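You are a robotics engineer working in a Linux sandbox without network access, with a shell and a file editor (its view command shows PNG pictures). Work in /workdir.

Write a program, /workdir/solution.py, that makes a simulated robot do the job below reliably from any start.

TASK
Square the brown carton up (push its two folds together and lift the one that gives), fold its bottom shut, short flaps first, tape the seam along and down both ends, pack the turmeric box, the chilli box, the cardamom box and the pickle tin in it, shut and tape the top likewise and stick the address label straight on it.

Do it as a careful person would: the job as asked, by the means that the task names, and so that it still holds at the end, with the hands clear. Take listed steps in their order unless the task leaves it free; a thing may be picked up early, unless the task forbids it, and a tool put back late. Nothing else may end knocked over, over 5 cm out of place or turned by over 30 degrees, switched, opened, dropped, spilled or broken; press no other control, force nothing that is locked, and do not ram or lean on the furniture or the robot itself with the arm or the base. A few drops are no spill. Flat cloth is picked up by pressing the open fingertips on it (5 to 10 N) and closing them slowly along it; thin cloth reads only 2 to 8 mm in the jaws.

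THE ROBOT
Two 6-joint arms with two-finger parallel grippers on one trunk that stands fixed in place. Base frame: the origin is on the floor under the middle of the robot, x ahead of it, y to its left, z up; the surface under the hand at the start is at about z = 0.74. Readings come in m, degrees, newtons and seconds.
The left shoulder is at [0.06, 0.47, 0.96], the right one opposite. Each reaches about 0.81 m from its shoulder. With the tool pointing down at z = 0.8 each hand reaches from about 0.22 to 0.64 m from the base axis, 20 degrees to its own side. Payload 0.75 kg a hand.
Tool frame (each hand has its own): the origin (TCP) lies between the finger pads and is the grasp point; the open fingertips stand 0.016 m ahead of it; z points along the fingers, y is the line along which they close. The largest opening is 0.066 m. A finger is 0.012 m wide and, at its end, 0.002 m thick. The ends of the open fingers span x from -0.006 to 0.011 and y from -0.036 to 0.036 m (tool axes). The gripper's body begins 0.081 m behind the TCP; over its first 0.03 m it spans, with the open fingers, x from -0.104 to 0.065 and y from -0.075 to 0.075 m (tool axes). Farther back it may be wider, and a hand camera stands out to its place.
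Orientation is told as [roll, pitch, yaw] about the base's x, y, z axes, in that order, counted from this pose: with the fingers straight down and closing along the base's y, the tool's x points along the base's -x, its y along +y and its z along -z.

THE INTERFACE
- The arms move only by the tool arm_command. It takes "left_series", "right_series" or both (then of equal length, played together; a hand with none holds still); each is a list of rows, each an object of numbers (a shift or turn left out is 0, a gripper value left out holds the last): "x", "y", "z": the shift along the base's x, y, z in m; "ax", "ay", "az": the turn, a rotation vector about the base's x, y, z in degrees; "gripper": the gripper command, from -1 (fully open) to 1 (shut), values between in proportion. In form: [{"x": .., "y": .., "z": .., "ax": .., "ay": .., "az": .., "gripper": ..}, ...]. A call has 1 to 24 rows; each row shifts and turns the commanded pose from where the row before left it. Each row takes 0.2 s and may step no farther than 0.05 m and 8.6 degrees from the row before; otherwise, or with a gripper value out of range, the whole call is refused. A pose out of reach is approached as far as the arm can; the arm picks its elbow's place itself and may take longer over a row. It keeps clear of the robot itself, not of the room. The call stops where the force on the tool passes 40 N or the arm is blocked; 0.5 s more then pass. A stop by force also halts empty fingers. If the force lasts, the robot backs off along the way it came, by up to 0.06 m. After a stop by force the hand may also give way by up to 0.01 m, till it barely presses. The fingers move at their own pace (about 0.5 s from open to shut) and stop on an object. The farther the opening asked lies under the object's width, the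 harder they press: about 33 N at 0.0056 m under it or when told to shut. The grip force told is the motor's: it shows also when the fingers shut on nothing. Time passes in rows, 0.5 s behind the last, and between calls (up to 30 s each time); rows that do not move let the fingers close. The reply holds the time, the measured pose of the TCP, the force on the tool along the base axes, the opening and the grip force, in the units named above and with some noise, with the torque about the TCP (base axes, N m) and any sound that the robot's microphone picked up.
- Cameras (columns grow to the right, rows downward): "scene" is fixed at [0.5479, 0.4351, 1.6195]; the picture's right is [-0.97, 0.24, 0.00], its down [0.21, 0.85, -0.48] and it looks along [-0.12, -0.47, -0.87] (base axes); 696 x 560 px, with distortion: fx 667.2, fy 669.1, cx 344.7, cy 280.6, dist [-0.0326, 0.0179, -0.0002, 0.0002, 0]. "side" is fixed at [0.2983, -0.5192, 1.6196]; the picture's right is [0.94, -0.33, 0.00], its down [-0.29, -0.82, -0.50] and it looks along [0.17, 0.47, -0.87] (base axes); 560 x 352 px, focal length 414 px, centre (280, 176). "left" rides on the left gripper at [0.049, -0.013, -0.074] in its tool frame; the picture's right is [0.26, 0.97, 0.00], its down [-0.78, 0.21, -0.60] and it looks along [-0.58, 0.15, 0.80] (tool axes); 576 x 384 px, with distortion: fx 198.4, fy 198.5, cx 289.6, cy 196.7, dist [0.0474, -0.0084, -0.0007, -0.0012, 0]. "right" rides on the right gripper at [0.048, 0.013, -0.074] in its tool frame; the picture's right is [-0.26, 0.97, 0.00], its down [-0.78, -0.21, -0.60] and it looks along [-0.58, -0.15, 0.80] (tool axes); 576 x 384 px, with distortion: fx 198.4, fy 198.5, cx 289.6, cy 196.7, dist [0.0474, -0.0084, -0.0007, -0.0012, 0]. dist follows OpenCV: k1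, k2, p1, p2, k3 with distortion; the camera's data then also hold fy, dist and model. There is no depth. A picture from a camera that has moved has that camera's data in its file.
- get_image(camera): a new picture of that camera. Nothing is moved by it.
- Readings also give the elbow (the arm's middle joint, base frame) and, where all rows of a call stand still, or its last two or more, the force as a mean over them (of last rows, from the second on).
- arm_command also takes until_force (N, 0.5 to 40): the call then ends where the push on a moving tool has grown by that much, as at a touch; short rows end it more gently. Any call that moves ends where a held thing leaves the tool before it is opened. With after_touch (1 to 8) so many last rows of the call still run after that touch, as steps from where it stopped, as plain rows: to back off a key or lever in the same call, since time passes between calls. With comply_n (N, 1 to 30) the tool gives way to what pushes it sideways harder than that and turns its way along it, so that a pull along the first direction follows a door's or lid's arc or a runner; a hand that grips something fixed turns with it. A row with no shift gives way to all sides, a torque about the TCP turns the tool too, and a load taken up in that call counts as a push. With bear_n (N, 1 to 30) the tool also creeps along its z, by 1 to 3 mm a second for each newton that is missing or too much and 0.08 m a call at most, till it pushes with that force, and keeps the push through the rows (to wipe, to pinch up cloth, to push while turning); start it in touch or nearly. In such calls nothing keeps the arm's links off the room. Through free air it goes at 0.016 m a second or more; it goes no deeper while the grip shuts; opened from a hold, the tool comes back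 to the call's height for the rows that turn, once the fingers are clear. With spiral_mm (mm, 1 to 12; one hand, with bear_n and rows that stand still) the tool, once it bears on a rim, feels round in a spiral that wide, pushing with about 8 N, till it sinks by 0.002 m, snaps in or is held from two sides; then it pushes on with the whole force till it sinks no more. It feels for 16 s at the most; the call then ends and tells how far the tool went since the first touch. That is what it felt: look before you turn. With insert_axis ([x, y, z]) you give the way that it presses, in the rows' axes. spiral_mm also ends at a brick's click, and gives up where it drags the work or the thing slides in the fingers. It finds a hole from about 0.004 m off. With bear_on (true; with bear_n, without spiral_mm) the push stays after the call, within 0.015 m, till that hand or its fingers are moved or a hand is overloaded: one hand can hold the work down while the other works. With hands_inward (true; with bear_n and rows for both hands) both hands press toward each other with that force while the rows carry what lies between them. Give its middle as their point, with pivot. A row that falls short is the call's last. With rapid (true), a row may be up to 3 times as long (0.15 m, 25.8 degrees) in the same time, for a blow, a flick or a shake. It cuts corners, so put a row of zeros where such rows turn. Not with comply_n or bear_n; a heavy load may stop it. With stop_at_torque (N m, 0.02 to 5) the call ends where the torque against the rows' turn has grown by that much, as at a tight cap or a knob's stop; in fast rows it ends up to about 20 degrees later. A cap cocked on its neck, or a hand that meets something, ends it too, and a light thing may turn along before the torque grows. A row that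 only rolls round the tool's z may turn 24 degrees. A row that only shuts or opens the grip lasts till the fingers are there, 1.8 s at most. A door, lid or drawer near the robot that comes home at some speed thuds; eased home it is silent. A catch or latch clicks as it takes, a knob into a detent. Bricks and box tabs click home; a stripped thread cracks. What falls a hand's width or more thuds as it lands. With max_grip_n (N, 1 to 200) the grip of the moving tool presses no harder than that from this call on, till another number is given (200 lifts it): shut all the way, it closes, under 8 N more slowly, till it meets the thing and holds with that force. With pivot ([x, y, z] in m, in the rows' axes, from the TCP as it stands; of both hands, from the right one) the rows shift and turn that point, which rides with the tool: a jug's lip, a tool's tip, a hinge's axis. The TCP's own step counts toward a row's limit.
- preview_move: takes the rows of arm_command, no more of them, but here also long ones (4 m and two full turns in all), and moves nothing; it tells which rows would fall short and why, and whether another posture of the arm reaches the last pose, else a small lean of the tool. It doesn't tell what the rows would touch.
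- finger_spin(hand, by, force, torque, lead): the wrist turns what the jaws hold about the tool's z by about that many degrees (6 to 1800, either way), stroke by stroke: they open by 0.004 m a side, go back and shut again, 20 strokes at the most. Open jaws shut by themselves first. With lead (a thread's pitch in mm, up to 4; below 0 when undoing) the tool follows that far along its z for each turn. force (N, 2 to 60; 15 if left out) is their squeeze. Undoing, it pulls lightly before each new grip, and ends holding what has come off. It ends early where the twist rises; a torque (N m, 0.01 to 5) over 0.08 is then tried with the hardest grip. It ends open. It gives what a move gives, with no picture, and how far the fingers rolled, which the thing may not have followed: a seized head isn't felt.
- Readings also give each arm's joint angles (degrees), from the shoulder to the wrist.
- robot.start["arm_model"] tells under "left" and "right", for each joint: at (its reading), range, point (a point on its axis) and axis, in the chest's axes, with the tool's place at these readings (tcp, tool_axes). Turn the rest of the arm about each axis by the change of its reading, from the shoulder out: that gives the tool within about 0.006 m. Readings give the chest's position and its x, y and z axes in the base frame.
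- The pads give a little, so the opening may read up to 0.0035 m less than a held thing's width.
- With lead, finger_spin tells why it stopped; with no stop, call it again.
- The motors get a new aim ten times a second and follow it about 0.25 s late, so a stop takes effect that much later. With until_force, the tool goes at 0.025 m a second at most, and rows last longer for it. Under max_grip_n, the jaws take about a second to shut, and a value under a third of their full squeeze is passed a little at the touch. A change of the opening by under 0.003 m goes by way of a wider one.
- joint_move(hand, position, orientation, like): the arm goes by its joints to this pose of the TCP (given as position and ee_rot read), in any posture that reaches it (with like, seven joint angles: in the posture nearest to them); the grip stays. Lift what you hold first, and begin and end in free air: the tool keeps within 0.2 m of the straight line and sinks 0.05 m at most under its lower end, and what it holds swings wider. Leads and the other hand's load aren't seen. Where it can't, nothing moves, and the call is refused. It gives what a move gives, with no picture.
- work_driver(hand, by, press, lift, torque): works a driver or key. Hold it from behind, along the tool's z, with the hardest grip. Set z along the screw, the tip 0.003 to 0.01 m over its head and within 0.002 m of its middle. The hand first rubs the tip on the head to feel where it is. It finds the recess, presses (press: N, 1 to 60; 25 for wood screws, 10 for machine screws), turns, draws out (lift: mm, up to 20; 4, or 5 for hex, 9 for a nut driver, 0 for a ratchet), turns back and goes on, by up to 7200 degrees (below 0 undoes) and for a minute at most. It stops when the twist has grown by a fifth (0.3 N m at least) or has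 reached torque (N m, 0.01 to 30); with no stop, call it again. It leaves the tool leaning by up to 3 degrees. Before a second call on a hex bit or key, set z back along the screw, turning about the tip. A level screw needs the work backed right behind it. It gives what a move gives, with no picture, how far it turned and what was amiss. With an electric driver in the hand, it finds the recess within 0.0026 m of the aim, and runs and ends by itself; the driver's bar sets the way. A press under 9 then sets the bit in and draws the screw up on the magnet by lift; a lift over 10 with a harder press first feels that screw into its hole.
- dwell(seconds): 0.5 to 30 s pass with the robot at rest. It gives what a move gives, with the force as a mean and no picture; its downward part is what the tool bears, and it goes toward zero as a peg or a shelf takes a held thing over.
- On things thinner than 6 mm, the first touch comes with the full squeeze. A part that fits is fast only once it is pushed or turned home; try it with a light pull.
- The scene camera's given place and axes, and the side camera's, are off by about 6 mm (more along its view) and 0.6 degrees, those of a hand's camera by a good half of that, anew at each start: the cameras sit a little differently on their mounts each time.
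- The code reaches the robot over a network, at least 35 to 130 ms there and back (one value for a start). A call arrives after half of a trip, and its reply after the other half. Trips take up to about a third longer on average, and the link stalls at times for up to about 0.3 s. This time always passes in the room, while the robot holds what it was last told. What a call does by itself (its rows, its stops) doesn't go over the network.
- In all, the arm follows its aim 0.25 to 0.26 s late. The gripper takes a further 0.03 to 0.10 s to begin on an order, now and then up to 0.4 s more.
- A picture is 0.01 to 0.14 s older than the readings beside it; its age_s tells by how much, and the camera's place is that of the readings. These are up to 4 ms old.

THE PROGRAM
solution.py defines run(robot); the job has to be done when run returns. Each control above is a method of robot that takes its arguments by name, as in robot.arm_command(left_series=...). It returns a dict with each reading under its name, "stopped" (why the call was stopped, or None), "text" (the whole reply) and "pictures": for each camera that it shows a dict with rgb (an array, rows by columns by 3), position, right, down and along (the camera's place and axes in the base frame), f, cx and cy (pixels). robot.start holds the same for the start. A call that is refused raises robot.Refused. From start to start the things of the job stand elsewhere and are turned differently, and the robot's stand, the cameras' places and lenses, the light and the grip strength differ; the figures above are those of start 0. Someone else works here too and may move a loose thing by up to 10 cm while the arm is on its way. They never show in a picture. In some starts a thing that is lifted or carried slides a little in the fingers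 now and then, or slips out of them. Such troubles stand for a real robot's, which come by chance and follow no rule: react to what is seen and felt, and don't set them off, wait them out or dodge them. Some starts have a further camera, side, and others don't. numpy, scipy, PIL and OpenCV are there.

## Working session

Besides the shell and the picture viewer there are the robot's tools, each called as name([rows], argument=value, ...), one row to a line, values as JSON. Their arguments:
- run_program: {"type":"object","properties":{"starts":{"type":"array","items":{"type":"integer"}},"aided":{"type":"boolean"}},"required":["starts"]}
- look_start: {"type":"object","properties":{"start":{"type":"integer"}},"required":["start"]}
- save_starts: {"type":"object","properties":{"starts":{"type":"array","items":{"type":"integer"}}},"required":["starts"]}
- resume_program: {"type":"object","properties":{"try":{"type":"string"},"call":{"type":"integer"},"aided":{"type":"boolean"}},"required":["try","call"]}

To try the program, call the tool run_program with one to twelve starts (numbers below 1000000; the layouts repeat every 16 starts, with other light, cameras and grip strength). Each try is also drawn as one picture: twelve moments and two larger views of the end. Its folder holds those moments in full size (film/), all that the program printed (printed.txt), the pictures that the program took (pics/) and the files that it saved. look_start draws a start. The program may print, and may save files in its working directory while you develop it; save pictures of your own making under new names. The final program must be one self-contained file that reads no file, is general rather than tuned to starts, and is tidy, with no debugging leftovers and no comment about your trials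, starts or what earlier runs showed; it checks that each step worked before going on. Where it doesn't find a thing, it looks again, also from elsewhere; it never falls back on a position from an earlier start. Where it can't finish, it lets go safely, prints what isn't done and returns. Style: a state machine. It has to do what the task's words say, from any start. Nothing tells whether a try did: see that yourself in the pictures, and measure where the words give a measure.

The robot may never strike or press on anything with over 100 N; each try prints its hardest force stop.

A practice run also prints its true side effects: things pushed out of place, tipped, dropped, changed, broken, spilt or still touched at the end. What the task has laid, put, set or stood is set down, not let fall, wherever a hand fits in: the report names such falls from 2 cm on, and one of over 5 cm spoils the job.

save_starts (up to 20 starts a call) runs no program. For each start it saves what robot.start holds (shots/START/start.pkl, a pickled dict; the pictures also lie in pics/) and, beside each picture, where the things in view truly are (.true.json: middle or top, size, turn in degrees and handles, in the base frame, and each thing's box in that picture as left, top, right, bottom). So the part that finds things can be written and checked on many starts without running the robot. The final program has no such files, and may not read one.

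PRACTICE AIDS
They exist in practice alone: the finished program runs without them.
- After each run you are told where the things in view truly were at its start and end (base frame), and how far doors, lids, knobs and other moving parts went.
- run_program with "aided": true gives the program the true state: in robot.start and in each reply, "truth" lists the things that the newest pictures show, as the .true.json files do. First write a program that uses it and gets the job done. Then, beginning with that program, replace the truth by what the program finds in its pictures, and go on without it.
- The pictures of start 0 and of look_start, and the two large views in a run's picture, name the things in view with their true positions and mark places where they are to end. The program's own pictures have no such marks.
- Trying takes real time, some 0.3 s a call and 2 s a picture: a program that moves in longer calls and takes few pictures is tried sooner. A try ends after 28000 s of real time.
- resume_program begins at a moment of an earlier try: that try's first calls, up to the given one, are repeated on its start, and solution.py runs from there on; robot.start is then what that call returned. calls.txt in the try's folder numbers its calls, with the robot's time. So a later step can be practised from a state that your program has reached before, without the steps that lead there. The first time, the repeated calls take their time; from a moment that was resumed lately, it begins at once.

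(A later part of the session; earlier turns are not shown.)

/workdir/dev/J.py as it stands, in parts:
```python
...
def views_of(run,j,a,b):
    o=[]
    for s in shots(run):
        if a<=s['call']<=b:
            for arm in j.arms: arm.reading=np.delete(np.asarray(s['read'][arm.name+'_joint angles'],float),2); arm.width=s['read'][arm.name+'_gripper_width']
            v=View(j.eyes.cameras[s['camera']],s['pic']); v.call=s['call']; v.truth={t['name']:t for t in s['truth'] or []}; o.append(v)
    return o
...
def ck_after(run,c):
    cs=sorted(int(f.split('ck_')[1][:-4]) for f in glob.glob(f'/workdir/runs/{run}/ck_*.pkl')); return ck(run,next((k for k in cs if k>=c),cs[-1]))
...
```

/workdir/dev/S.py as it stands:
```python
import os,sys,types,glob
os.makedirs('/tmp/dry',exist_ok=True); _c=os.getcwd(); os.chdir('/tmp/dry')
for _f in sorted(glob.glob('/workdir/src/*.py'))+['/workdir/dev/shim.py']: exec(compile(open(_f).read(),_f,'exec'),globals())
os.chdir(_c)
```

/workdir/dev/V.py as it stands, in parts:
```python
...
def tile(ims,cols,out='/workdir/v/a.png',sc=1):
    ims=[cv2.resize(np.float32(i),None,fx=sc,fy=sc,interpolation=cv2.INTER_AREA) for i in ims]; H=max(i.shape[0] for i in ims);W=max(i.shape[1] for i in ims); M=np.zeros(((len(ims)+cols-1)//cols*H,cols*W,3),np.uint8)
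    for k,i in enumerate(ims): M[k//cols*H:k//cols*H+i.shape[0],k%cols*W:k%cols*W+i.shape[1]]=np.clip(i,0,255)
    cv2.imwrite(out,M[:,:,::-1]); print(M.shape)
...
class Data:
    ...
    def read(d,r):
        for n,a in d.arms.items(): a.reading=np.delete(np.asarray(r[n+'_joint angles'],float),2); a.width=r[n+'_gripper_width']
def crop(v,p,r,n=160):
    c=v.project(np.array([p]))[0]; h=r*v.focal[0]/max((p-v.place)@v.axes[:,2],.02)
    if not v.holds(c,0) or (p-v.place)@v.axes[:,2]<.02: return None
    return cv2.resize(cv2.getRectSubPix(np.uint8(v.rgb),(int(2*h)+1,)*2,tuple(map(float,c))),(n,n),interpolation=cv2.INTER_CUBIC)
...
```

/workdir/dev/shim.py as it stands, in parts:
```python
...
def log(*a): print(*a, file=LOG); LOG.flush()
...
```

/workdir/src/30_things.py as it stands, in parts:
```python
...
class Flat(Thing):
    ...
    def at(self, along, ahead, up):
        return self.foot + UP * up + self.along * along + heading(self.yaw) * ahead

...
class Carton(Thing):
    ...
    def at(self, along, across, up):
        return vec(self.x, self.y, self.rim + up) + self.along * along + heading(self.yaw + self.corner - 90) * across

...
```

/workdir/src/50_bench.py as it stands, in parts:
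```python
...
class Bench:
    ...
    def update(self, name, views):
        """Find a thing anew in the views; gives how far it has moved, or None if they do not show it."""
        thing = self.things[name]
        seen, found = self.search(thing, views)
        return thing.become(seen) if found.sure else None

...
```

```bash
cd /workdir && cat dev/J.py dev/tt.py dev/f1.py; sed -n 1,177p src/40_sight.py
```

```text
exec(open('/workdir/dev/V.py').read())
def job_of(s):
    class R: start=start_of(s); Refused=Exception
    global JOB
    JOB=j=Job(Rec(R)); j.things,j.table,off=_U(open('/workdir/dev/layouts.pkl','rb')).load()[s%16]
    for a,o in zip(j.arms,off): a.offset=o; a.aim=Body.REST
    return j
def ck(run,c=None):
    global JOB
    fs=sorted(glob.glob(f'/workdir/runs/{run}/ck_*.pkl'),key=lambda f:int(f.split('ck_')[1][:-4])); f=fs[-1] if c is None else f'/workdir/runs/{run}/ck_{c}.pkl'
    JOB=j=_U(open(f,'rb')).load()[1]; return j
def views_of(run,j,a,b):
    o=[]
    for s in shots(run):
        if a<=s['call']<=b:
            for arm in j.arms: arm.reading=np.delete(np.asarray(s['read'][arm.name+'_joint angles'],float),2); arm.width=s['read'][arm.name+'_gripper_width']
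            v=View(j.eyes.cameras[s['camera']],s['pic']); v.call=s['call']; v.truth={t['name']:t for t in s['truth'] or []}; o.append(v)
    return o
def logline(run,pat): return [l for l in open(f'/workdir/runs/{run}/log.txt') if pat in l]
def ck_after(run,c):
    cs=sorted(int(f.split('ck_')[1][:-4]) for f in glob.glob(f'/workdir/runs/{run}/ck_*.pkl')); return ck(run,next((k for k in cs if k>=c),cs[-1]))
def faces(run,c,px=1000):
    """rectified right end | top | left end from the views up to call c"""
    j=ck_after(run,c); V=views_of(run,j,c-len(j.eyes.cameras)+1,c); C=j.carton; e=(C.LENGTH+C.BOARD)/2; T=np.arange(-.07,.07,1/px); o=[]
    for P,n in (([(-e,u) for u in np.arange(-.09,.004,1/px)],-C.along),([(a,.006) for a in np.arange(-e,e,1/px)],UP),([(e,u) for u in np.arange(.004,-.09,-1/px)],C.along)):
        G=np.array([C.at(a,0,u) for a,u in P])[None]+T[:,None,None]*C.across
        v=max(V,key=lambda v:unit(v.place-G.mean((0,1)))@n*v.holds(v.project(G)).mean()); im=v.colours(v.project(G)); o+=[im*150/np.median(im[...,0]),np.full((len(T),3,3),255.)]
    return np.hstack(o)
import sys,glob,re,numpy as np,warnings
warnings.simplefilter('ignore')
for pat in sys.argv[1:]:
  for d in sorted(glob.glob(f'/workdir/runs/{pat}*')):
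    cur={}
    for l in open(d+'/log.txt'):
        m=re.match(r'\s+tint (\w+) \[(-?\d+) (-?\d+) (-?\d+)\] (.*)',l)
        if m:
            k='S' if int(m[4])>5 else 'L' if int(m[3])>0 else 'R'
            v=np.array([np.nan if x=='-' else float(x) for x in m[5].split()]); cur[k]=np.fmax(cur.get(k,v),v)
        if 'tape_gaps' in l and l.startswith('  tape_gaps'):
            f=lambda v:' '.join('-' if x!=x else '%d'%x for x in v)
            s=cur.get('S',np.array([np.nan]))
            print(d.split('/')[-1].replace('start',''),l.split()[1],'R',f(cur.get('R',[])),'| L',f(cur.get('L',[])),'| S',f(np.sort(s)[[0,1,2,3]] if len(s)>3 else s),'m',f([np.nanmedian(s)]),re.findall(r"the ([\w ]+)'",l) or ''); cur={}
import sys
exec(open('/workdir/dev/J.py').read())
rows=[]
for a in sys.argv[1:]:
    run,_,ks=a.partition(':')
    cs=[int(l.split()[1]) for l in logline(run,'  tape_gaps ')]; verd=[l.split(' ',4)[4].split('cpu')[0] for l in logline(run,'  tape_gaps ')]
    for k in ([int(x) for x in ks.split(',')] if ks else range(len(cs))):
        im=np.clip(faces(run,cs[k],1100),0,255).astype(np.uint8)[20:-20].copy(); cv2.putText(im,'%s #%d %s'%(run[4:],k,verd[k].replace('the ','')),(110,12),0,.4,(255,255,255),1); rows.append(np.pad(im,((2,2),(4,4),(0,0))))
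while len(rows)%3: rows.append(rows[0]*0)
cv2.imwrite('/workdir/v/a.png',np.vstack([np.hstack(rows[i:i+3]) for i in range(0,len(rows),3)])[...,::-1])
# ---------------------------------------------------------------- sight

def ramp(value, low, high):
    return np.clip((value - low) / (high - low), 0, 1)


# How well a colour fits each kind, from 0 to 1. It is given by its logarithmic brightness, its
# red over green and its green over blue, each less that of the table.
KINDS = {
    "card": lambda v, r, y: (ramp(r * 0.65 + y * 0.75, 0.09, 0.19) * ramp(r, 0.02, 0.07) * ramp(r, 0.6, 0.5)
                             * ramp(y, 0.9, 0.7) * ramp(v, -1.9, -1.6)),
    "tape": lambda v, r, y: ramp(r * 0.5 + y * 0.85, 0.36, 0.5) * ramp(r, 0.85, 0.7) * ramp(r, 0.1, 0.2),
    "red": lambda v, r, y: ramp(r - 0.6 * np.maximum(y, 0), 0.2, 0.55) * ramp(v, -2.6, -2.3),
    "yellow": lambda v, r, y: ramp(y - 1.8 * np.maximum(r, 0), 0.1, 0.45) * ramp(r, -0.15, -0.05) * ramp(v, -2.2, -1.9),
    "green": lambda v, r, y: ramp(-r, 0.12, 0.35) * ramp(y, -0.2, -0.05) * ramp(v, -2.4, -2.1),
    "tin": lambda v, r, y: ramp(-y - r * 0.5, 0.03, 0.13) * ramp(-r, 1.2, 1.0),
    "paper": lambda v, r, y: ramp(v, -0.65, -0.3) * ramp(r * 0.65 + y * 0.75, 0.14, 0.02),
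    "dark": lambda v, r, y: ramp(-v, 0.45, 0.75) * ramp(r * 0.65 + y * 0.75, 0.06, -0.02) * ramp(r, -0.5, -0.35)
    * ramp(y, -0.65, -0.5),
    "table": lambda v, r, y: ramp(np.hypot(r, y), 0.12, 0.07) * ramp(v, -0.6, -0.4),
}

Marks = namedtuple("Marks", "solid local pixels normals sigma tried")


class Camera:
    """How a camera truly sits, as a shift and turn in its own axes, and the table's colour in it."""
    SPREAD = vec(0.006, 0.006, 0.01, 0.6, 0.6, 0.6)

    def __init__(self, name, arm=None):
        self.name, self.arm = name, arm
        self.seat, self.white = np.zeros(6), None
        self.spread = self.SPREAD * (0.6 if arm else 1)

    def balance(self, views, points):
        """Take the commonest light, pale colour at the points as the table's."""
        seen = [(view, view.project(points)) for view in views if view.camera is self]
        colours = np.log(np.vstack([cv2.blur(view.colours(pixels), (2, 2))[view.holds(pixels)]
                                    for view, pixels in seen]) + 6)
        tints = colours - colours.mean(axis=1, keepdims=True)
        tinted, blue = np.ptp(tints, axis=1), colours[:, 2]
        chosen = tinted < np.median(tinted[blue >= np.percentile(blue, 75)]) + 0.12
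        chosen &= blue > np.percentile(blue, 90) - 0.3
        unclipped = colours.max(axis=1) < np.log(256)
        if unclipped[chosen].mean() > 0.1:
            chosen &= unclipped
        self.white = np.median(tints[chosen], axis=0) + np.median(colours[chosen].mean(axis=1))


class View:
    """One picture."""

    def __init__(self, camera, picture):
        self.camera = camera
        self.screens = ()  # boxes that may hide what is looked for
        self.rgb = np.asarray(picture["rgb"], np.float32)
        self.given = vec(*picture["position"]), np.column_stack([picture[k] for k in ("right", "down", "along")])
        self.focal = vec(picture["f"], picture.get("fy", picture["f"]))
        self.centre = vec(picture["cx"], picture["cy"])
        self.lens = vec(*picture.get("dist", np.zeros(5)))
        if camera.arm:
            self.angles = camera.arm.reading
            self.hand_as_read = camera.arm.chain(self.angles)[2:]
        self.locate()

    def locate(self):
        """Work out the true place and axes from the present calibration."""
        place, axes = self.given
        if self.camera.arm:
            self.hand = self.camera.arm.chain(self.angles + self.camera.arm.offset)[2:]
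            twist = self.hand[1] @ self.hand_as_read[1].T
            place, axes = self.hand[0] + twist @ (place - self.hand_as_read[0]), twist @ axes
        self.place, self.axes = place + axes @ self.camera.seat[:3], axes @ turn(self.camera.seat[3:])

    def project(self, points):
        seen = (points - self.place) @ self.axes
        x, y = np.moveaxis(seen[..., :2] / np.maximum(seen[..., 2:], 1e-3), -1, 0)
        k1, k2, p1, p2, k3 = self.lens
        r2 = np.minimum(x * x + y * y, 4)
        gain, xy = 1 + r2 * (k1 + r2 * (k2 + r2 * k3)), np.clip(x * y, -2, 2)
        return self.centre + self.focal * np.stack([x * gain + 2 * p1 * xy + p2 * (r2 + 2 * np.minimum(x * x, 4)),
                                                    y * gain + 2 * p2 * xy + p1 * (r2 + 2 * np.minimum(y * y, 4))], -1)

    def holds(self, pixels, margin=3):
        return np.all((pixels > margin) & (pixels < vec(*self.rgb.shape[1::-1]) - 1 - margin), axis=-1)

    def shows(self, points):
        return np.all([self.holds(self.project(points))] + [~box.hit(self.place, points, 1) for box in self.screens], axis=0)

    def colours(self, pixels):
        """The colours at a table of pixel places."""
        return cv2.remap(self.rgb, np.clip(pixels, -9, 9999).astype(np.float32), None, cv2.INTER_LINEAR,
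                         borderMode=cv2.BORDER_REPLICATE)

    def likeness(self, kind, colours):
        red, green, blue = np.moveaxis(np.log(colours + 6) - self.camera.white, -1, 0)
        return KINDS[kind]((red + green + blue) / 3, red - green, green - blue)

    def tint_step(self, points, outwards):
        """For rows of four points on a face of card: how far the inner two differ in tint from the outer; NaN where hidden."""
        pixels = self.project(points)
        colours = self.colours(pixels)
        tints = np.diff(np.log(colours + 6))
        plain = self.holds(pixels) & (self.likeness("dark", colours) < 0.5)
        plain[:, ::3] &= self.likeness("card", colours[:, ::3]) > 0.6
        facing = unit(self.place - points[0, 0]) @ outwards > 0.2
        steps = np.linalg.norm(tints[:, 1:3] - tints[:, ::3].mean(axis=1, keepdims=True), axis=2).min(axis=1)
        return np.where(plain.all(axis=1) & facing, steps, np.nan)

    def outline(self, solids):
        """Points on the outline of the coloured solids: solid, place in it, place, tangent and way out."""
        found = []
        for index, (kind, solid) in enumerate(solids):
            spacing = max(0.003, 4 * norm(solid.middle - self.place) / self.focal[0], solid.half.max() / 15)
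            local, tangents = solid.outline(self.place, spacing)
            points = solid.at(local)
            out = np.cross(tangents, points - self.place)
            out *= (np.sign(np.sum(out * (points - solid.middle), axis=1)) / np.linalg.norm(out, axis=1))[:, None]
            free = self.shows(points)
            for other_kind, other in solids:
                if other is not solid and other_kind == kind:
                    free &= ~other.hit(self.place, points + out * 0.001)
            found.append((np.full(free.sum(), index), local[free], points[free], tangents[free], out[free]))
        return [np.concatenate(column) for column in zip(*found)]

    def find_edges(self, solids, reach):
        """Look across the solids' outline, as far as `reach`, for where their colour ends."""
        solid, local, points, tangents, out = self.outline(solids)
        if not len(solid):
            return Marks(solid, local, local[:, :2], local[:, :2], local[:, 0], 0)
        pixels = self.project(points)
        normals = (self.project(points + tangents * 1e-4) - pixels)[:, ::-1] * vec(1, -1)
        normals /= np.linalg.norm(normals, axis=1, keepdims=True) + 1e-12
        scale = np.sum((self.project(points + out * 1e-4) - pixels) * normals, axis=1) / 1e-4
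        normals, scale = normals * np.sign(scale)[:, None], np.abs(scale)
        stride = normals * np.maximum(0.5, reach * scale / 12)[:, None]
        colours = self.colours(pixels[:, None] + np.arange(-18, 19)[:, None] * stride[:, None])
        like, dark = np.zeros(colours.shape[:2]), self.likeness("dark", colours)
        kinds = np.array([kind for kind, _ in solids])[solid]
        for kind in set(kinds):
            like[kinds == kind] = self.likeness(kind, colours[kinds == kind])
        steps = np.arange(-12, 13)
        fall = np.stack([like[:, k + 13:k + 18].mean(axis=1) - like[:, k + 19:k + 24].mean(axis=1) for k in steps], 1)
        shiny = np.log(colours[kinds == "tin"] + 20)  # shows any colour, so any sharp step counts
        fall[kinds == "tin"] = np.tanh(np.linalg.norm(shiny[:, 4:-8] - shiny[:, 8:-4], axis=2) / 0.4)
        best = np.argmax(fall - np.abs(steps) / 60, axis=1)
        rows, window = np.arange(len(best))[:, None], best[:, None] + np.arange(13)
        near = colours[rows, window]
        contrast = near[:, :4].mean(axis=1) - near[:, -4:].mean(axis=1)
        slope = np.maximum(np.einsum("nkc,nc->nk", near[:, 1:-3] - near[:, 3:-1], contrast), 0) ** 2 + 1e-6
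        pixels = pixels + stride * (steps[best] + slope @ np.arange(-4, 5) / slope.sum(axis=1))[:, None]
        within, without = dark[:, 12:18].mean(axis=1), dark[:, 19:25].mean(axis=1)
        clear = np.select([kinds == "paper", kinds == "tin"], [within < 0.8, without < 0.5], within + without < 0.5)
        good = (fall[rows[:, 0], best] > 0.4) & self.holds(pixels)
        good &= (kinds == "paper") | (dark[rows, window[:, 8:]].mean(axis=1) < 0.4)
        return Marks(solid[good], local[good], pixels[good], normals[good], np.hypot(0.5, scale[good] * 0.0008),
                     int(np.sum(clear | good)))

    def misfit(self, solids, marks):
        """How far the solids' outline lies from the marks, in standard errors."""
        middles, spans = (np.array(column)[marks.solid] for column in zip(*[(s.middle, s.axes * s.half) for _, s in solids]))
        pixels = self.project(middles + np.einsum("nij,nj->ni", spans, marks.local))
        return np.sum((pixels - marks.pixels) * marks.normals, axis=1) / marks.sigma


class Fit(namedtuple("Fit", "values doubt support count")):
    """Values with their standard errors; the share of the outline in plain view, and the points, that lie on edges."""

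    @property
    def merit(self):
        return self.count * self.support

    @property
    def sure(self):
        return self.support > (0.35 if self.count > 120 else 0.5) and self.count >= 20 and self.doubt[:2].max() < 0.003
```

```bash
cd /workdir && sed -n 235,310p src/40_sight.py; sed -n 215,305p src/30_things.py
```

```text
            edges, held = edges + inside * edge / (np.abs(edge) + 0.01), held + inside
        return colour / plain - 0.3 * ramp(plain, 0.3, 1), edges / held

    def find_table(self, things, views):
        """The table's near and left edge: the plainest straight lines beyond the things on it."""
        height, near, left = things[0].table, min(thing.x for thing in things), max(thing.y for thing in things)
        points = self.grid(((0.16, near - 0.01), (-0.7, left)), height)
        lines = self.overlay(views, points, "card")[1].real.mean(axis=0)
        near = points[0, lines.argmax(), 0] if lines.max() > 0.2 else near - 0.03
        points = self.grid(((near, near + 0.2), (left + 0.02, left + 0.3)), height)
        lines = -self.overlay(views, points, "card")[1].real.mean(axis=1)
        return Table(height, near, points[lines.argmax(), 0, 1] if lines.max() > 0.12 else left + 0.03)

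    def guesses(self, thing, views, area, others=()):
        """Where the views, laid over each other at the thing's height, show its colour and outline; best first."""
        kind, patch = thing.patch()
        points = self.grid(area, patch.middle[2] + (0 if kind == "card" else patch.half[2]))
        colour, edges = self.overlay(views, points, kind)
        free = np.all([box.distance(points) > 0.01 for box in others] + [points[..., 0] > 0], axis=0)
        reach = self.CELL * (norm(patch.half[:2]) // self.CELL + 3)
        near, found = self.grid([(-reach, reach + 1e-6)] * 2, 0), []
        for yaw in thing.YAWS:
            turned = replace(thing, x=0, y=0, yaw=yaw)
            patch = turned.patch()[1]
            face = ramp(-patch._replace(middle=NONE, half=patch.half + UP).distance(near), -self.CELL, self.CELL)
            down, across = np.gradient(face)
            rim = (across + 1j * down) ** 2
            score = free * (cv2.filter2D(colour, -1, face / face.sum()) / 2 + (
                cv2.filter2D(edges.real, -1, rim.real) + cv2.filter2D(edges.imag, -1, rim.imag)) / np.abs(rim).sum())
            x, y, _ = points[np.unravel_index(score.argmax(), score.shape)] - patch.middle
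            found.append((score.max(), replace(turned, x=x, y=y)))
        return [guess for _, guess in sorted(found, key=lambda item: -item[0])]

    @staticmethod
    def refine(thing, views, reaches=(0.016, 0.008, 0.004)):
        found = fit(lambda values: thing.with_values(values).solids(), thing.values, thing.spread, views, reaches)
        return thing.with_values(found.values), found

    def search(self, thing, views, area, others=()):
        """The thing where it fits the views best, and that fit."""
        near, found = self.refine(thing, views)
        if found.sure and found.support > 0.75:
            return near, found
        fits = [self.refine(guess, views, (0.03, 0.016, 0.008, 0.004))
                for guess in [thing] + self.guesses(thing, views, area, others)[:7]]
        far, best = max(fits, key=lambda pair: pair[1].merit)
        if best.merit < 1.1 * found.merit:
            return near, found
        return replace(far, yaw=thing.yaw + wrap(far.yaw - thing.yaw, thing.PERIOD)), best

    def calibrate(self, things, views, reaches):
        """Fit the joints' offsets, the cameras' seats, the table's height and the things to all views at once."""
        arms, cameras = self.body.arms, list(self.cameras.values())

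        def placed(values):
            parts = iter(np.split(values, np.cumsum([6] * (2 + len(cameras)) + [3] * len(things))))
            for arm in arms:
                arm.offset = next(parts)
            for camera in cameras:
                camera.seat = next(parts)
            for view in views:
                view.locate()
            return [replace(thing.with_values(part), table=values[-1]) for thing, part in zip(things, parts)]
        known = ([(np.zeros(6), arm.OFFSET_SPREAD, arm.offset) for arm in arms]
                 + [(np.zeros(6), camera.spread, camera.seat) for camera in cameras]
                 + [(thing.values, thing.spread, thing.values) for thing in things] + [([TABLE], [0.004], [things[0].table])])
        start, spread, guess = map(np.concatenate, zip(*known))
        found = fit(lambda values: [solid for thing in placed(values) for solid in thing.solids()],
                    start, spread, views, reaches, guess)
        return placed(found.values), found



    @property
    def frame(self):
        height, slope = self.LIES[self.roll]
        return Frame(self.foot + UP * height, about_z(self.yaw) @ about_y(-slope) @ turn(AHEAD * self.roll))

    def forms(self):
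        return [replace(self, roll=roll) for roll in self.LIES]

    def patch(self):
        kind, handle = self.solids()[-3]
        return kind, handle._replace(axes=about_z(self.yaw))

    def solids(self, frame=None):
        """Its hub counts only where it faces up."""
        return super().solids(frame)[bool(self.roll):]


GOODS = {"turmeric box": ("yellow", (0.09, 0.05, 0.034)), "chilli box": ("red", (0.09, 0.05, 0.034)),
         "cardamom box": ("green", (0.075, 0.045, 0.03)), "pickle tin": ("tin", (0.056, 0.056, 0.042))}

# How a good is gripped: tilted along it, tilted across it, rolled about the fingers, and how far behind its middle.
Hold = namedtuple("Hold", "tilt aside roll behind", defaults=(0, 0, 0.0))


@dataclass
class Good(Thing):
    """A thing to be packed; the jaws take it across its second size."""
    name: str
    lie: tuple = (0, 1, 2)  # which of its sizes run along it, across it and up
    fallen: bool = False  # from the jaws

    YAWS, ROUNDING = range(0, 180, 15), 0.00045
    LIES = (0, 1, 2), (0, 2, 1), (1, 2, 0)

    @property
    def size(self):
        return np.take(GOODS[self.name][1], self.lie)

    @property
    def round(self):
        return self.size[0] == self.size[1]

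    @property
    def grip_height(self):
        return max(0.025, self.size[2] - 0.025)

    def forms(self):
        return [replace(self, lie=lie) for lie in self.LIES] if self.fallen else [self]

    def surroundings(self):
        reach = 0.3 if self.fallen else 0.17
        return [(middle - reach, middle + reach) for middle in (self.x, self.y)]

    def solids(self):
        kind, size = GOODS[self.name]
        axes = about_z(0 if self.round else self.yaw) @ np.eye(3)[list(self.lie)]
        return [(kind, Box(self.foot + UP * self.size[2] / 2, axes, vec(*size) / 2 - self.ROUNDING,
                           24 if kind == "tin" else 4))]

    def balls(self):
        middle = self.foot + UP * self.size[2] / 2
        reach = heading(self.yaw) * (self.size[0] - self.size[1] * 0.9) / 2
        return np.array([(*(middle + reach * k), self.size[1] * 0.55) for k in (-1, 0, 1)])

    def turns(self):
        """The same good under each yaw that it looks the same in."""
        return [replace(self, yaw=self.yaw + a) for a in range(0, 360, 30 if self.round else 180)]

    def grasp(self, hold, lift=0.0, opening=None):
        towards = heading(self.yaw)
        axes = turn(towards * hold.aside) @ leaning(towards, hold.tilt) @ about_z(hold.roll)
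        tcp = self.foot + UP * (self.grip_height + lift) - towards * hold.behind
        return Goal(tcp + axes @ FINGERTIP, axes, opening)


class Feeder(Thing):
    """The label feeder, from the label's middle; `yaw` points away from the label's free end."""
    LABEL, HEIGHT = vec(0.115, 0.077, 0.0002), 0.0755
    AREA = (0.4, 0.82), (-0.25, 0.55)

    def solids(self):
        return [("paper", Box(self.foot + UP * self.HEIGHT, about_z(self.yaw), self.LABEL / 2))]

    def boxes(self):
        axes = about_z(self.yaw)
        return [Box(self.foot + axes @ vec(ahead, 0, self.HEIGHT / 2), axes, vec(*size, self.HEIGHT) / 2)
                for ahead, size in ((0, self.LABEL[:2]), (0.026, (0.118, 0.12)))]
```

```bash
cd /workdir && cat dev/V.py | cut -c1-260; python3 dev/tt.py 068; python3 dev/f1.py 068_start29 068_start30 068_start32 068_start33 068_start34 068_start36 068_start43 068_start56 068_start58
```

```text
exec(open('/workdir/dev/S.py').read())
def start_of(s): return pickle.load(open(f'/workdir/shots/{s}/start.pkl','rb'))
def truth_of(s):
    T={}
    for ss in (s,s%16,s%16+16):
        for f in glob.glob(f'/workdir/shots/{ss}/pics/*.true.json'):
            for t in json.load(open(f))['things']: T.setdefault(t['name'],t)
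    return T
PAL={'table':(90,90,90),'dark':(0,0,0),'steel':(0,200,200),'card':(170,120,60),'tape':(255,130,0),'red':(255,0,0),'yellow':(255,255,0),'green':(0,255,0),'blue':(0,0,255)}
def classes(v,kinds=('table','steel','dark','card','tape','red','yellow','green','blue')):
    o=np.full(v.rgb.shape,200.,np.float32)
    for k in kinds: a=v.likeness(k,v.rgb)[...,None]; o=o*(1-a)+a*vec(*PAL[k])
    return o
def tile(ims,cols,out='/workdir/v/a.png',sc=1):
    ims=[cv2.resize(np.float32(i),None,fx=sc,fy=sc,interpolation=cv2.INTER_AREA) for i in ims]; H=max(i.shape[0] for i in ims);W=max(i.shape[1] for i in ims); M=np.zeros(((len(ims)+cols-1)//cols*H,cols*W,3),np.uint8)
    for k,i in enumerate(ims): M[k//cols*H:k//cols*H+i.shape[0],k%cols*W:k%cols*W+i.shape[1]]=np.clip(i,0,255)
    cv2.imwrite(out,M[:,:,::-1]); print(M.shape)
def draw(v,solids,reach=.004,sc=2,crop=None):
    im=np.uint8(255*(np.clip(cv2.resize(v.rgb,None,fx=sc,fy=sc,interpolation=cv2.INTER_CUBIC),0,255)/255)**.8).copy(); P=v.project(v.outline(solids)[2])
    for p in P: cv2.circle(im,tuple(np.int32((p+.5)*sc)),1,(0,0,255),-1)
    for p in v.find_edges(solids,reach).pixels: cv2.circle(im,tuple(np.int32((p+.5)*sc)),1,(255,0,255),-1)
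    if crop and len(P):
        c=(P.min(0)+P.max(0))/2*sc; h=max(np.ptp(P,axis=0).max()*sc/2+15*sc,30); im=cv2.resize(cv2.getRectSubPix(im,(int(2*h),int(2*h)),tuple(map(float,c))),(crop,crop),interpolation=cv2.INTER_AREA)
    elif crop: im=cv2.resize(im,(crop,crop),interpolation=cv2.INTER_AREA)
    return im
def true_things(s):
    T=truth_of(s); o={}
    t=T.get('brown carton')
    if t: c=vec(*t['centre']); yaw=t['yaw']+90; b=c-heading(yaw+90)*.12
    else: t=T['brown carton left wall']; yaw=wrap(bearing(vec(*t['centre'])-T['brown carton back wall']['centre'])-90); b=vec(*t['centre'])-heading(yaw+90)*.155
    o['flat']=Flat(b[0],b[1],yaw,.74)
    for n in GOODS: t=T[n]; o[n]=Good(*t['centre'][:2],t['yaw'],.74,n)
    t=T['address label']; o['feeder']=Feeder(*t['centre'][:2],t['yaw']+90,.74)
    return o
def shots(run):
    f=open(glob.glob(f'/workdir/runs/{run}')[0]+'/shots.pkl','rb'); o=[]
    while True:
        try: s=_U(f).load()
        except Exception: return o
        s['pic']['rgb']=cv2.imdecode(s['pic']['rgb'],1); o.append(s)
class Data:
    """views of a recorded run"""
    def __init__(d,run):
        d.S=shots(run); d.start=s=int(run.split('start')[1]); d.T={}; f=glob.glob(f'/workdir/runs/{run}/start.pkl')
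        class R: start=start_of(0)
        d.body=Body(R,None); d.eyes=Eyes(d.body); d.arms={a.name:a for a in d.body.arms}; d.cams=d.eyes.cameras; d.first=[]; d.views=[]
        for s in d.S:
            d.read(s['read']); v=View(d.cams[s['camera']],s['pic']); v.truth={t['name']:t for t in s['truth'] or []}; v.call=s['call']; v.read=s['read']; d.views.append(v); d.T.update(v.truth)
    def read(d,r):
        for n,a in d.arms.items(): a.reading=np.delete(np.asarray(r[n+'_joint angles'],float),2); a.width=r[n+'_gripper_width']
def crop(v,p,r,n=160):
    c=v.project(np.array([p]))[0]; h=r*v.focal[0]/max((p-v.place)@v.axes[:,2],.02)
    if not v.holds(c,0) or (p-v.place)@v.axes[:,2]<.02: return None
    return cv2.resize(cv2.getRectSubPix(np.uint8(v.rgb),(int(2*h)+1,)*2,tuple(map(float,c))),(n,n),interpolation=cv2.INTER_CUBIC)
def calibrated(run):
    d=Data(run); O,C,W=pickle.load(open('/workdir/dev/cal.pkl','rb'))[d.start]
    for n in O: d.arms[n].offset=O[n]
    for n in C: d.cams[n].seat=C[n]; d.cams[n].white=W[n]
    for v in d.views+d.first: v.locate()
    return d
068_28 309 R 23 23 23 22 24 25 | L 8 8 6 7 8 9 | S 59 60 60 60 m 61 
068_29 247 R 33 31 28 28 31 36 | L 13 10 12 8 11 7 | S 51 52 56 56 m 59 
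068_29 604 R 0 1 1 1 0 1 | L 11 12 12 14 14 14 | S 41 52 53 54 m 58 ['right end']
068_29 697 R 30 30 29 25 26 28 | L 16 15 14 13 16 18 | S 34 49 50 51 m 57 
068_30 266 R 31 34 30 28 25 27 | L 7 7 8 8 9 10 | S 58 59 60 61 m 64 
068_30 612 R 33 34 35 36 39 38 | L 11 12 11 12 12 14 | S 57 59 59 60 m 62 
068_32 262 R 17 18 18 20 17 18 | L 18 17 14 15 13 12 | S 62 62 62 62 m 64 
068_32 595 R 26 28 30 31 29 27 | L 18 16 18 19 17 17 | S 60 62 62 62 m 65 
068_33 275 R 26 28 28 28 28 35 | L 8 7 5 7 6 8 | S 59 60 60 60 m 63 
068_33 624 R 2 2 2 2 2 4 | L 3 2 3 2 1 0 | S 58 60 60 60 m 63 ['right end', 'left end']
068_33 719 R 0 1 0 2 2 1 | L 13 11 13 14 14 14 | S 58 60 60 60 m 63 ['right end']
068_33 815 R 2 2 2 1 0 2 | L 10 12 11 12 12 14 | S 57 59 60 61 m 62 ['right end']
068_33 910 R 1 3 2 2 2 0 | L 11 11 9 11 14 15 | S 58 59 60 61 m 63 ['right end']
068_34 307 R 26 27 24 23 24 23 | L 4 5 4 7 7 8 | S 60 62 62 63 m 64 
068_34 662 R 35 34 36 36 39 41 | L 6 6 5 7 5 5 | S 60 61 61 62 m 63 
068_36 292 R 39 37 34 36 34 35 | L 4 7 9 11 13 16 | S 54 57 58 59 m 62 
068_36 654 R 37 38 39 40 42 40 | L 11 10 9 10 11 13 | S 53 57 58 61 m 63 
068_39 266 R 30 30 27 28 29 30 | L 6 5 6 8 10 9 | S 59 60 60 61 m 63 
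068_43 246 R 16 12 13 14 12 13 | L 22 19 20 17 15 14 | S 61 61 61 62 m 64 
068_43 571 R 26 30 29 27 25 28 | L 20 18 18 19 19 18 | S 58 59 60 61 m 63 
068_56 321 R 30 30 29 30 29 32 | L 29 28 28 29 30 31 | S 59 60 61 61 m 63 
068_56 663 R 36 36 35 38 37 36 | L 20 21 17 17 18 18 | S 58 58 59 60 m 62 
068_58 264 R 18 20 18 18 17 18 | L 52 53 60 55 58 58 | S 58 59 59 61 m 62 
068_58 623 R 22 21 24 27 23 26 | L 16 17 13 12 15 15 | S 59 59 60 60 m 62 
```

View /workdir/v/a.png

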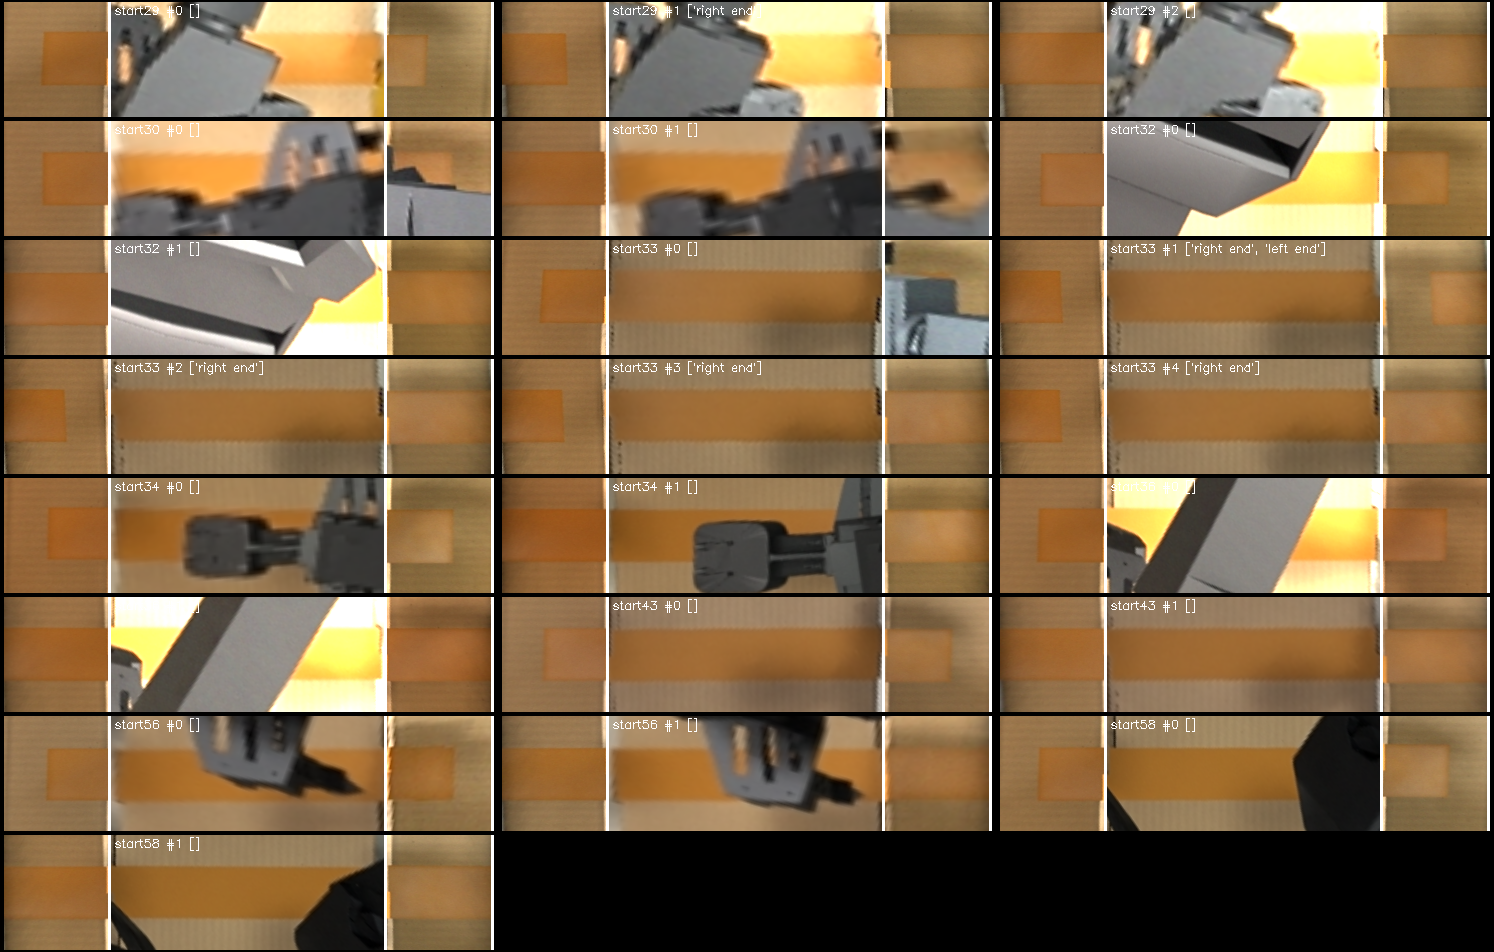

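```bash
cd /workdir && for s in 33 29 30 32 34 36 43 56 58; do echo "--- $s"; awk '/^== pack/{p=1} p' runs/068_start$s/log.txt | grep -E -B2 -A4 "m [0-9]+ tape_right_end:1895" | grep -v "^--\|tape_seam\| see [0-9]" | sed -E "s/'sup.*\| true/ true/; s/ (b|f|l|r)[a-z]+=[0-9-]+//g; s/cpu.*//" | cut -c1-150 | head -$([ $s = 33 -o $s = 29 ] && echo 12 || echo 5); done; grep -B3 -A3 "XX" runs/068_start34/log.txt | cut -c1-260
```

```text
--- 33
  see_gun_in_hand 571 ('(191 34 -5)', '[0 -2 0]', 'at', '(-159 -2 -40)',  true (513 -105 792) y-65.0 t90') 
   m 572 tape_right_end:1895 | r (509 -285 799) e(1 -1 3) F[4 -2 -2] w21.8 q5=-68 T0.41
  heard 574 rip
   m 574 tape_right_end:1897 | r (493 -256 863) e(-1 0 -6) F[6 -1 -14] w22.8 q5=-68 T-0.29
  see_gun_in_hand 579 ('(192 30 26)', '[1 -10 -1]', 'at', '(-122 28 27)',  true (513 -105 792) y-65.0 t90') 
   a 661 tape_right_end:1891 r (508 -283 798) e(1 0 2) [-14 43 110 -44 -68 83] 2.4s
  see_gun_in_hand 665 ('(196 33 13)', '[0 -6 0]', 'at', '(-158 9 -42)',  true (513 -104 792) y-65.0 t90') 
   m 666 tape_right_end:1895 | r (505 -283 795) e(-1 0 -2) F[0 1 -10] w21.6 q5=-66 T-0.23
  heard 667 rip, snap, rip, snap
   m 667 tape_right_end:1897 | r (492 -254 865) e(-1 0 -3) F[7 -1 -11] w22.2 q5=-67 T-0.28
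  see_gun_in_hand 672 ('(196 31 -2)', '[1 -2 0]', 'at', '(-119 -17 31)',  true (512 -104 792) y-65.0 t90') 
  see_gun_in_hand 759 ('(191 34 -5)', '[0 -1 0]', 'at', '(-163 2 -41)',  true (512 -104 792) y-65.0 t90') 
--- 29
  see_gun_in_hand 551 ('(192 30 -6)', '[-1 -1 -1]', 'at', '(-162 8 -40)',  true (515 -105 792) y-65.0 t90') 
   m 552 tape_right_end:1895 | r (512 -292 799) e(3 0 1) F[-5 2 2] w21.9 q5=-69 T-0.19
  heard 554 rip
   m 554 tape_right_end:1897 | r (494 -263 868) e(-2 0 -2) F[6 -1 -13] w21.7 q5=-67 T-0.38
  heard 555 snap
  see_gun_in_hand 646 ('(190 29 -3)', '[-1 -3 -1]', 'at', '(-161 9 -40)',  true (515 -105 792) y-65.0 t90') 
   m 647 tape_right_end:1895 | r (509 -291 799) e(-1 1 0) F[-5 2 2] w19.7 q5=-67 T-0.23
  heard 648 rip, rip
   m 648 tape_right_end:1897 | r (495 -263 869) e(-1 0 -2) F[6 -1 -13] w20.7 q5=-67 T-0.36
  see_gun_in_hand 653 ('(191 28 -16)', '[-2 2 -1]', 'at', '(-115 -17 30)',  true (514 -104 792) y-65.0 t90') 
--- 30
  see_gun_in_hand 559 ('(185 33 -17)', '[0 3 0]', 'at', '(-161 1 -42)',  true (505 -100 792) y-62.0 t90') 
   m 560 tape_right_end:1895 | r (508 -282 798) e(1 0 0) F[3 0 -1] w21.8 q5=-72 T-0.15
  heard 561 rip, rip
   m 561 tape_right_end:1897 | r (492 -254 872) e(0 0 2) F[7 0 -13] w22.4 q5=-70 T-0.23
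  see_gun_in_hand 566 ('(185 34 -14)', '[0 2 0]', 'at', '(-114 2 32)',  true (505 -100 792) y-62.0 t90') 
--- 32
  see_gun_in_hand 543 ('(188 35 -20)', '[0 4 0]', 'at', '(-160 -1 -41)',  true (502 -105 792) y-63.0 t90') 
   m 544 tape_right_end:1895 | r (505 -290 797) e(1 -2 -1) F[-7 1 1] w21.8 q5=-71 T-0.25
  heard 545 rip, rip
   m 545 tape_right_end:1897 | r (493 -261 872) e(3 -1 2) F[7 -1 -13] w22.7 q5=-69 T-0.24
  see_gun_in_hand 550 ('(189 30 -23)', '[-1 4 0]', 'at', '(-117 -1 35)',  true (502 -105 792) y-63.0 t90') 
--- 34
  see_gun_in_hand 607 ('(189 32 -26)', '[-1 4 0]', 'at', '(-160 0 -43)',  true (506 -103 792) y-62.0 t90') 
   m 608 tape_right_end:1895 | r (508 -284 796) e(0 -1 -1) F[4 -1 -4] w19.6 q5=-71 T-0.14
  heard 609 rip, rip, rip
   m 609 tape_right_end:1897 | r (491 -252 868) e(-1 3 -1) F[6 1 -12] w19.6 q5=-70 T-0.27
  see_gun_in_hand 614 ('(190 29 -31)', '[0 5 -1]', 'at', '(-115 -5 34)',  true (506 -103 792) y-62.0 t90') 
--- 36
  see_gun_in_hand 599 ('(190 34 -11)', '[0 0 0]', 'at', '(-160 -2 -42)',  true (515 -103 792) y-64.0 t90') 
   m 600 tape_right_end:1895 | r (511 -288 797) e(2 -1 1) F[-5 0 2] w21.8 q5=-70 T-0.20
  heard 602 rip, rip
   m 602 tape_right_end:1897 | r (497 -260 868) e(2 -1 0) F[6 -1 -14] w22.6 q5=-70 T-0.31
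  see_gun_in_hand 607 ('(190 33 0)', '[0 -3 1]', 'at', '(-113 9 32)',  true (515 -103 792) y-64.0 t90') 
--- 43
  see_gun_in_hand 514 ('(195 31 1)', '[-1 -3 0]', 'at', '(-164 5 -44)',  true (519 -105 792) y-65.0 t90') 
   m 515 tape_right_end:1895 | r (510 -287 798) e(4 0 -1) F[-5 2 1] w20.7 q5=-69 T-0.18
  heard 517 rip, rip, rip
   m 517 tape_right_end:1897 | r (491 -257 869) e(-2 1 -1) F[6 -1 -13] w21.5 q5=-70 T-0.30
  see_gun_in_hand 522 ('(196 30 -9)', '[-1 0 -1]', 'at', '(-114 -13 34)',  true (519 -105 792) y-65.0 t90') 
--- 56
  see_gun_in_hand 605 ('(196 33 5)', '[0 -4 0]', 'at', '(-160 3 -42)',  true (517 -101 792) y-64.0 t90') 
   m 606 tape_right_end:1895 | r (506 -289 796) e(0 1 -3) F[1 0 -3] w21.8 q5=-70 T-0.35
  heard 609 rip, rip
   m 609 tape_right_end:1897 | r (495 -261 871) e(2 1 -1) F[6 -1 -13] w22.5 q5=-70 T-0.40
  see_gun_in_hand 614 ('(197 30 13)', '[1 -6 -1]', 'at', '(-117 8 30)',  true (517 -101 792) y-64.0 t90') 
--- 58
  see_gun_in_hand 572 ('(192 31 -11)', '[-1 0 0]', 'at', '(-161 0 -41)',  true (515 -101 792) y-65.0 t90') 
   m 573 tape_right_end:1895 | r (507 -289 797) e(1 -1 -2) F[-7 1 1] w21.6 q5=-71 T-0.31
  heard 574 rip, rip
   m 574 tape_right_end:1897 | r (495 -260 871) e(3 -1 1) F[5 -2 -12] w23.9 q5=-69 T-0.35
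  see_gun_in_hand 579 ('(193 33 20)', '[1 -9 0]', 'at', '(-111 32 31)',  true (515 -101 792) y-65.0 t90') 
   m 188 take_gun:1764 | r (462 -627 761) e(-3 2 0) F[4 -2 5] w21.5 q5=51 T-0.01
  !! arm_command 189 280.9 stopped in row 9 (right hand): the held thing left the tool; the commanded pose is now the measured one | 
   m 189 take_gun:1770 | r (424 -628 865) e(0 0 0) F[3 0 1] w0.0 q5=90 T-0.13
  XX Trouble('a move was stopped') ['tape:2128', 'take_gun:1770', 'move:426']
== recover call 189 t 280.9 cpu 21
   m 191 let_go:2219 | l (384 -137 989) e(2 -15 59) F[3 -4 -2] w65.6 q5=36 T0.11
   m 192 retreat:434 | l (357 -99 1043) e(-1 -17 62) F[6 -11 2] w65.6 q5=38 T0.00
```

```bash
cd /workdir && cat > dev/sw.py <<'E'
import sys,glob,re
for pat in sys.argv[1:]:
  for d in sorted(glob.glob(f'/workdir/runs/{pat}*')):
    T=open(d+'/log.txt').read(); top=False
    for blk in T.split('\n== '):
        if blk.startswith('pack'): top=True
        if not blk.startswith('tape'): continue
        see=re.findall(r'carton moved \S+ Carton \((.*?)\) yaw (\S+) corner (\S+).*?y(-?[\d.]+) t\d+(.*)',blk)
        g=re.findall(r"see_gun_in_hand \d+ \('\((-?\d+) (-?\d+) (-?\d+)\)', '\[-?\d+ (-?\d+) -?\d+\]', 'at', '\((-?\d+) (-?\d+) (-?\d+)\)'",blk)
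        if not see: continue
        s=see[-1]; lw=re.findall(r'lw=(\d+)',blk)
        w=re.findall(r'tape_right_end.*? w([\d.]+)',blk); h=''.join('|' if 'see_gun' in l else ''.join(x.strip()[0] for x in l.split(None,2)[2].split(',')) if l.startswith('  heard') else '' for l in blk.split('\n'))
        print(d.split('/')[-1].replace('start',''),'T' if top else 'B','yaw',s[1],'(%d)'%(float(s[3])+90),'corner',s[2],'(%s)'%(lw[0] if lw else '?'),'normal err %.1f'%(float(s[1])+float(s[2])-float(s[3])-90-float(lw[0])) if lw else '','droop',*[x[3] for x in g],'| across',*[x[5] for x in g[1:]],'| w',*w[:2],h)
E
python3 dev/sw.py 068
```

```text
068_28 B yaw 25.7 (26) corner 89.7 (88) normal err 1.4 droop 5 3 4 4 5 | across 1 -1 -2 -6 | w 19.7 19.7 ||rr|rrr|rrrr|rrs
068_29 B yaw 28.7 (29) corner 88.6 (87) normal err 1.3 droop 0 -3 4 5 6 | across 4 -20 -3 -7 | w 21.5 21.4 ||rr|rrr|rrrr|rs
068_29 T yaw 24.5 (25) corner 93.3 (87) normal err 5.8 droop 2 -1 10 11 11 | across 8 -37 -3 0 | w 21.9 21.7 ||rs|rrr|rrr|rsrs
068_29 T yaw 24.6 (25) corner 93.4 (87) normal err 6.0 droop 1 -3 2 2 2 | across 9 -17 -3 6 | w 19.7 20.7 ||rr|rrr|rrrr|rrs
068_30 B yaw 27.5 (27) corner 89.5 (89) normal err 1.0 droop 3 2 1 1 2 | across 5 3 -2 -5 | w 21.6 21.6 ||rr|rrr|rrr|rrs
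068_30 T yaw 28.1 (28) corner 89.8 (89) normal err 0.9 droop 3 3 2 3 3 | across 1 2 -3 -2 | w 21.8 22.4 ||rr|rrr|rrr|rrsrs
068_31 B yaw 29.6 (29) corner 88.3 (89) normal err -0.1 droop 2 4 4 5 6 | across -3 0 1 -6 | w 20.0 20.0 ||rr|rr|rrrr|rrs
068_31 B yaw 30.4 (30) corner 88.5 (89) normal err -0.1 droop 3 4 5 5 7 | across -3 1 0 -7 | w 21.6 21.6 ||rr|rrr|rrr|rrs
068_31 B yaw 30.7 (30) corner 88.4 (89) normal err 0.1 droop 2 4 4 5 5 | across -5 3 1 -4 | w 20.1 20.1 ||rr|rrrr|rrrr|rrs
068_31 B yaw 31.2 (31) corner 88.5 (89) normal err -0.3 droop 0 2 4 4 5 | across -6 -6 2 -9 | w 19.9 19.9 ||rr|rrr|rrrr|rrs
068_31 B yaw 31.6 (31) corner 88.4 (89) normal err 0.0 droop 2 4 5 6 6 | across -7 -1 -5 -5 | w 20.0 20.0 ||rr|rrrr|rrr|rrs
068_32 B yaw 26.4 (27) corner 90.7 (89) normal err 1.1 droop 2 3 4 4 5 | across -1 1 -3 -3 | w 21.7 21.7 ||rr|rrr|rrrr|rrs
068_32 T yaw 26.0 (27) corner 92.2 (89) normal err 2.2 droop 4 4 4 5 5 | across -1 -1 -1 1 | w 21.8 22.7 ||rr|rrr|rrrr|rrsrs
068_33 B yaw 28.1 (27) corner 88.0 (87) normal err 2.1 droop -1 -1 0 1 4 | across 2 -3 -2 -11 | w 21.7 21.7 ||rr|rrrr|rrrr|rrs
068_33 T yaw 25.6 (25) corner 92.8 (87) normal err 6.4 droop -2 -2 -10 -9 -12 | across -2 28 -2 4 | w 21.8 22.8 ||r|srrrr|rrrr|s
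068_33 T yaw 25.5 (25) corner 93.1 (87) normal err 6.6 droop -4 -6 -2 -1 0 | across 9 -17 -3 -3 | w 21.6 22.2 ||rsrs|rrrr|rrrr|rsrrs
068_33 T yaw 25.5 (25) corner 93.1 (87) normal err 6.6 droop -1 -1 -10 -9 -10 | across 2 32 -3 1 | w 22.0 24.9 ||rsr|srrr|rrr|rsrrs
068_33 T yaw 25.5 (25) corner 93.1 (87) normal err 6.6 droop -1 -2 -10 -9 -13 | across 2 32 -5 13 | w 21.7 24.6 ||rsr|srrrr|rrrr|rsrrs
068_34 B yaw 30.8 (31) corner 89.5 (89) normal err 0.3 droop 5 5 5 6 6 | across 0 4 -1 -1 | w 19.8 19.8 ||rr|rrr|rrrr|rrs
068_34 T yaw 27.9 (28) corner 90.1 (89) normal err 1.0 droop 4 4 5 6 4 | across 0 -5 -4 9 | w 19.6 19.6 ||rrr|rr|rrrr|rrs
068_36 B yaw 27.5 (27) corner 90.2 (88) normal err 2.7 droop 0 0 0 0 1 | across -1 3 1 -4 | w 21.8 21.8 ||rrr|rr|rrrr|rrs
068_36 T yaw 26.0 (26) corner 92.3 (88) normal err 4.3 droop -1 0 -3 -2 -1 | across -2 9 1 -2 | w 21.8 22.6 ||rr|rrr|rrrr|rrsrs
068_39 B yaw 27.3 (27) corner 88.6 (87) normal err 1.9 droop 1 1 2 3 5 | across 4 -3 1 -7 | w 22.0 22.0 ||rr|rrr|rrrr|rrs
068_43 B yaw 26.8 (27) corner 89.7 (88) normal err 1.5 droop 2 2 4 3 4 | across 1 -4 0 -1 | w 21.7 21.7 ||rr|rrr|rrrr|rrs
068_43 T yaw 25.5 (25) corner 92.7 (88) normal err 5.2 droop -1 -3 0 0 -1 | across 5 -13 0 6 | w 20.7 21.5 ||rrr|rrr|rrrr|rrsrs
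068_56 B yaw 26.7 (28) corner 90.3 (88) normal err 1.0 droop 1 2 2 2 4 | across 1 2 1 -1 | w 21.5 21.5 ||rr|rrr|rrrr|rrs
068_56 T yaw 25.3 (26) corner 92.2 (88) normal err 3.5 droop -4 -4 -6 -5 -4 | across 3 8 1 -4 | w 21.8 22.5 ||rr|rrrr|rrrr|rrsrs
068_58 B yaw 28.3 (29) corner 89.5 (88) normal err 0.8 droop -8 -6 -5 -3 0 | across 0 -5 -5 -6 | w 21.7 21.7 ||rr|rr|rrrr|rs
068_58 T yaw 25.4 (25) corner 92.3 (88) normal err 4.7 droop 1 0 -9 -8 -7 | across 0 32 -3 -1 | w 21.6 23.9 ||rr|rrr|rrrr|rsrs
```

```bash
cd /workdir && cat > /tmp/a.py <<'E'
exec(open('/workdir/dev/J.py').read())
ims=[]
for run,c in (('068_start33',624),('068_start58',623)):
    j=ck_after(run,c); V=views_of(run,j,c-3,c); C=j.carton
    for v in V:
        if v.camera.name in('right','left'):
            s=-1 if v.camera.name=='right' else 1
            ims.append(crop(v,C.at(s*.122,0,0),.06,420))
    T=V[-1].truth; 
    for v in V: T.update(v.truth)
    print([(n[13:],t['size'],t['centre']) for n,t in T.items() if 'top flap' in n or 'right wall' in n])
tile(ims,4)
E
python3 /tmp/a.py
```

```text
Traceback (most recent call last):
  File "/tmp/a.py", line 11, in <module>
    print([(n[13:],t['size'],t['centre']) for n,t in T.items() if 'top flap' in n or 'right wall' in n])
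                   ~^^^^^^^^
KeyError: 'size'
```

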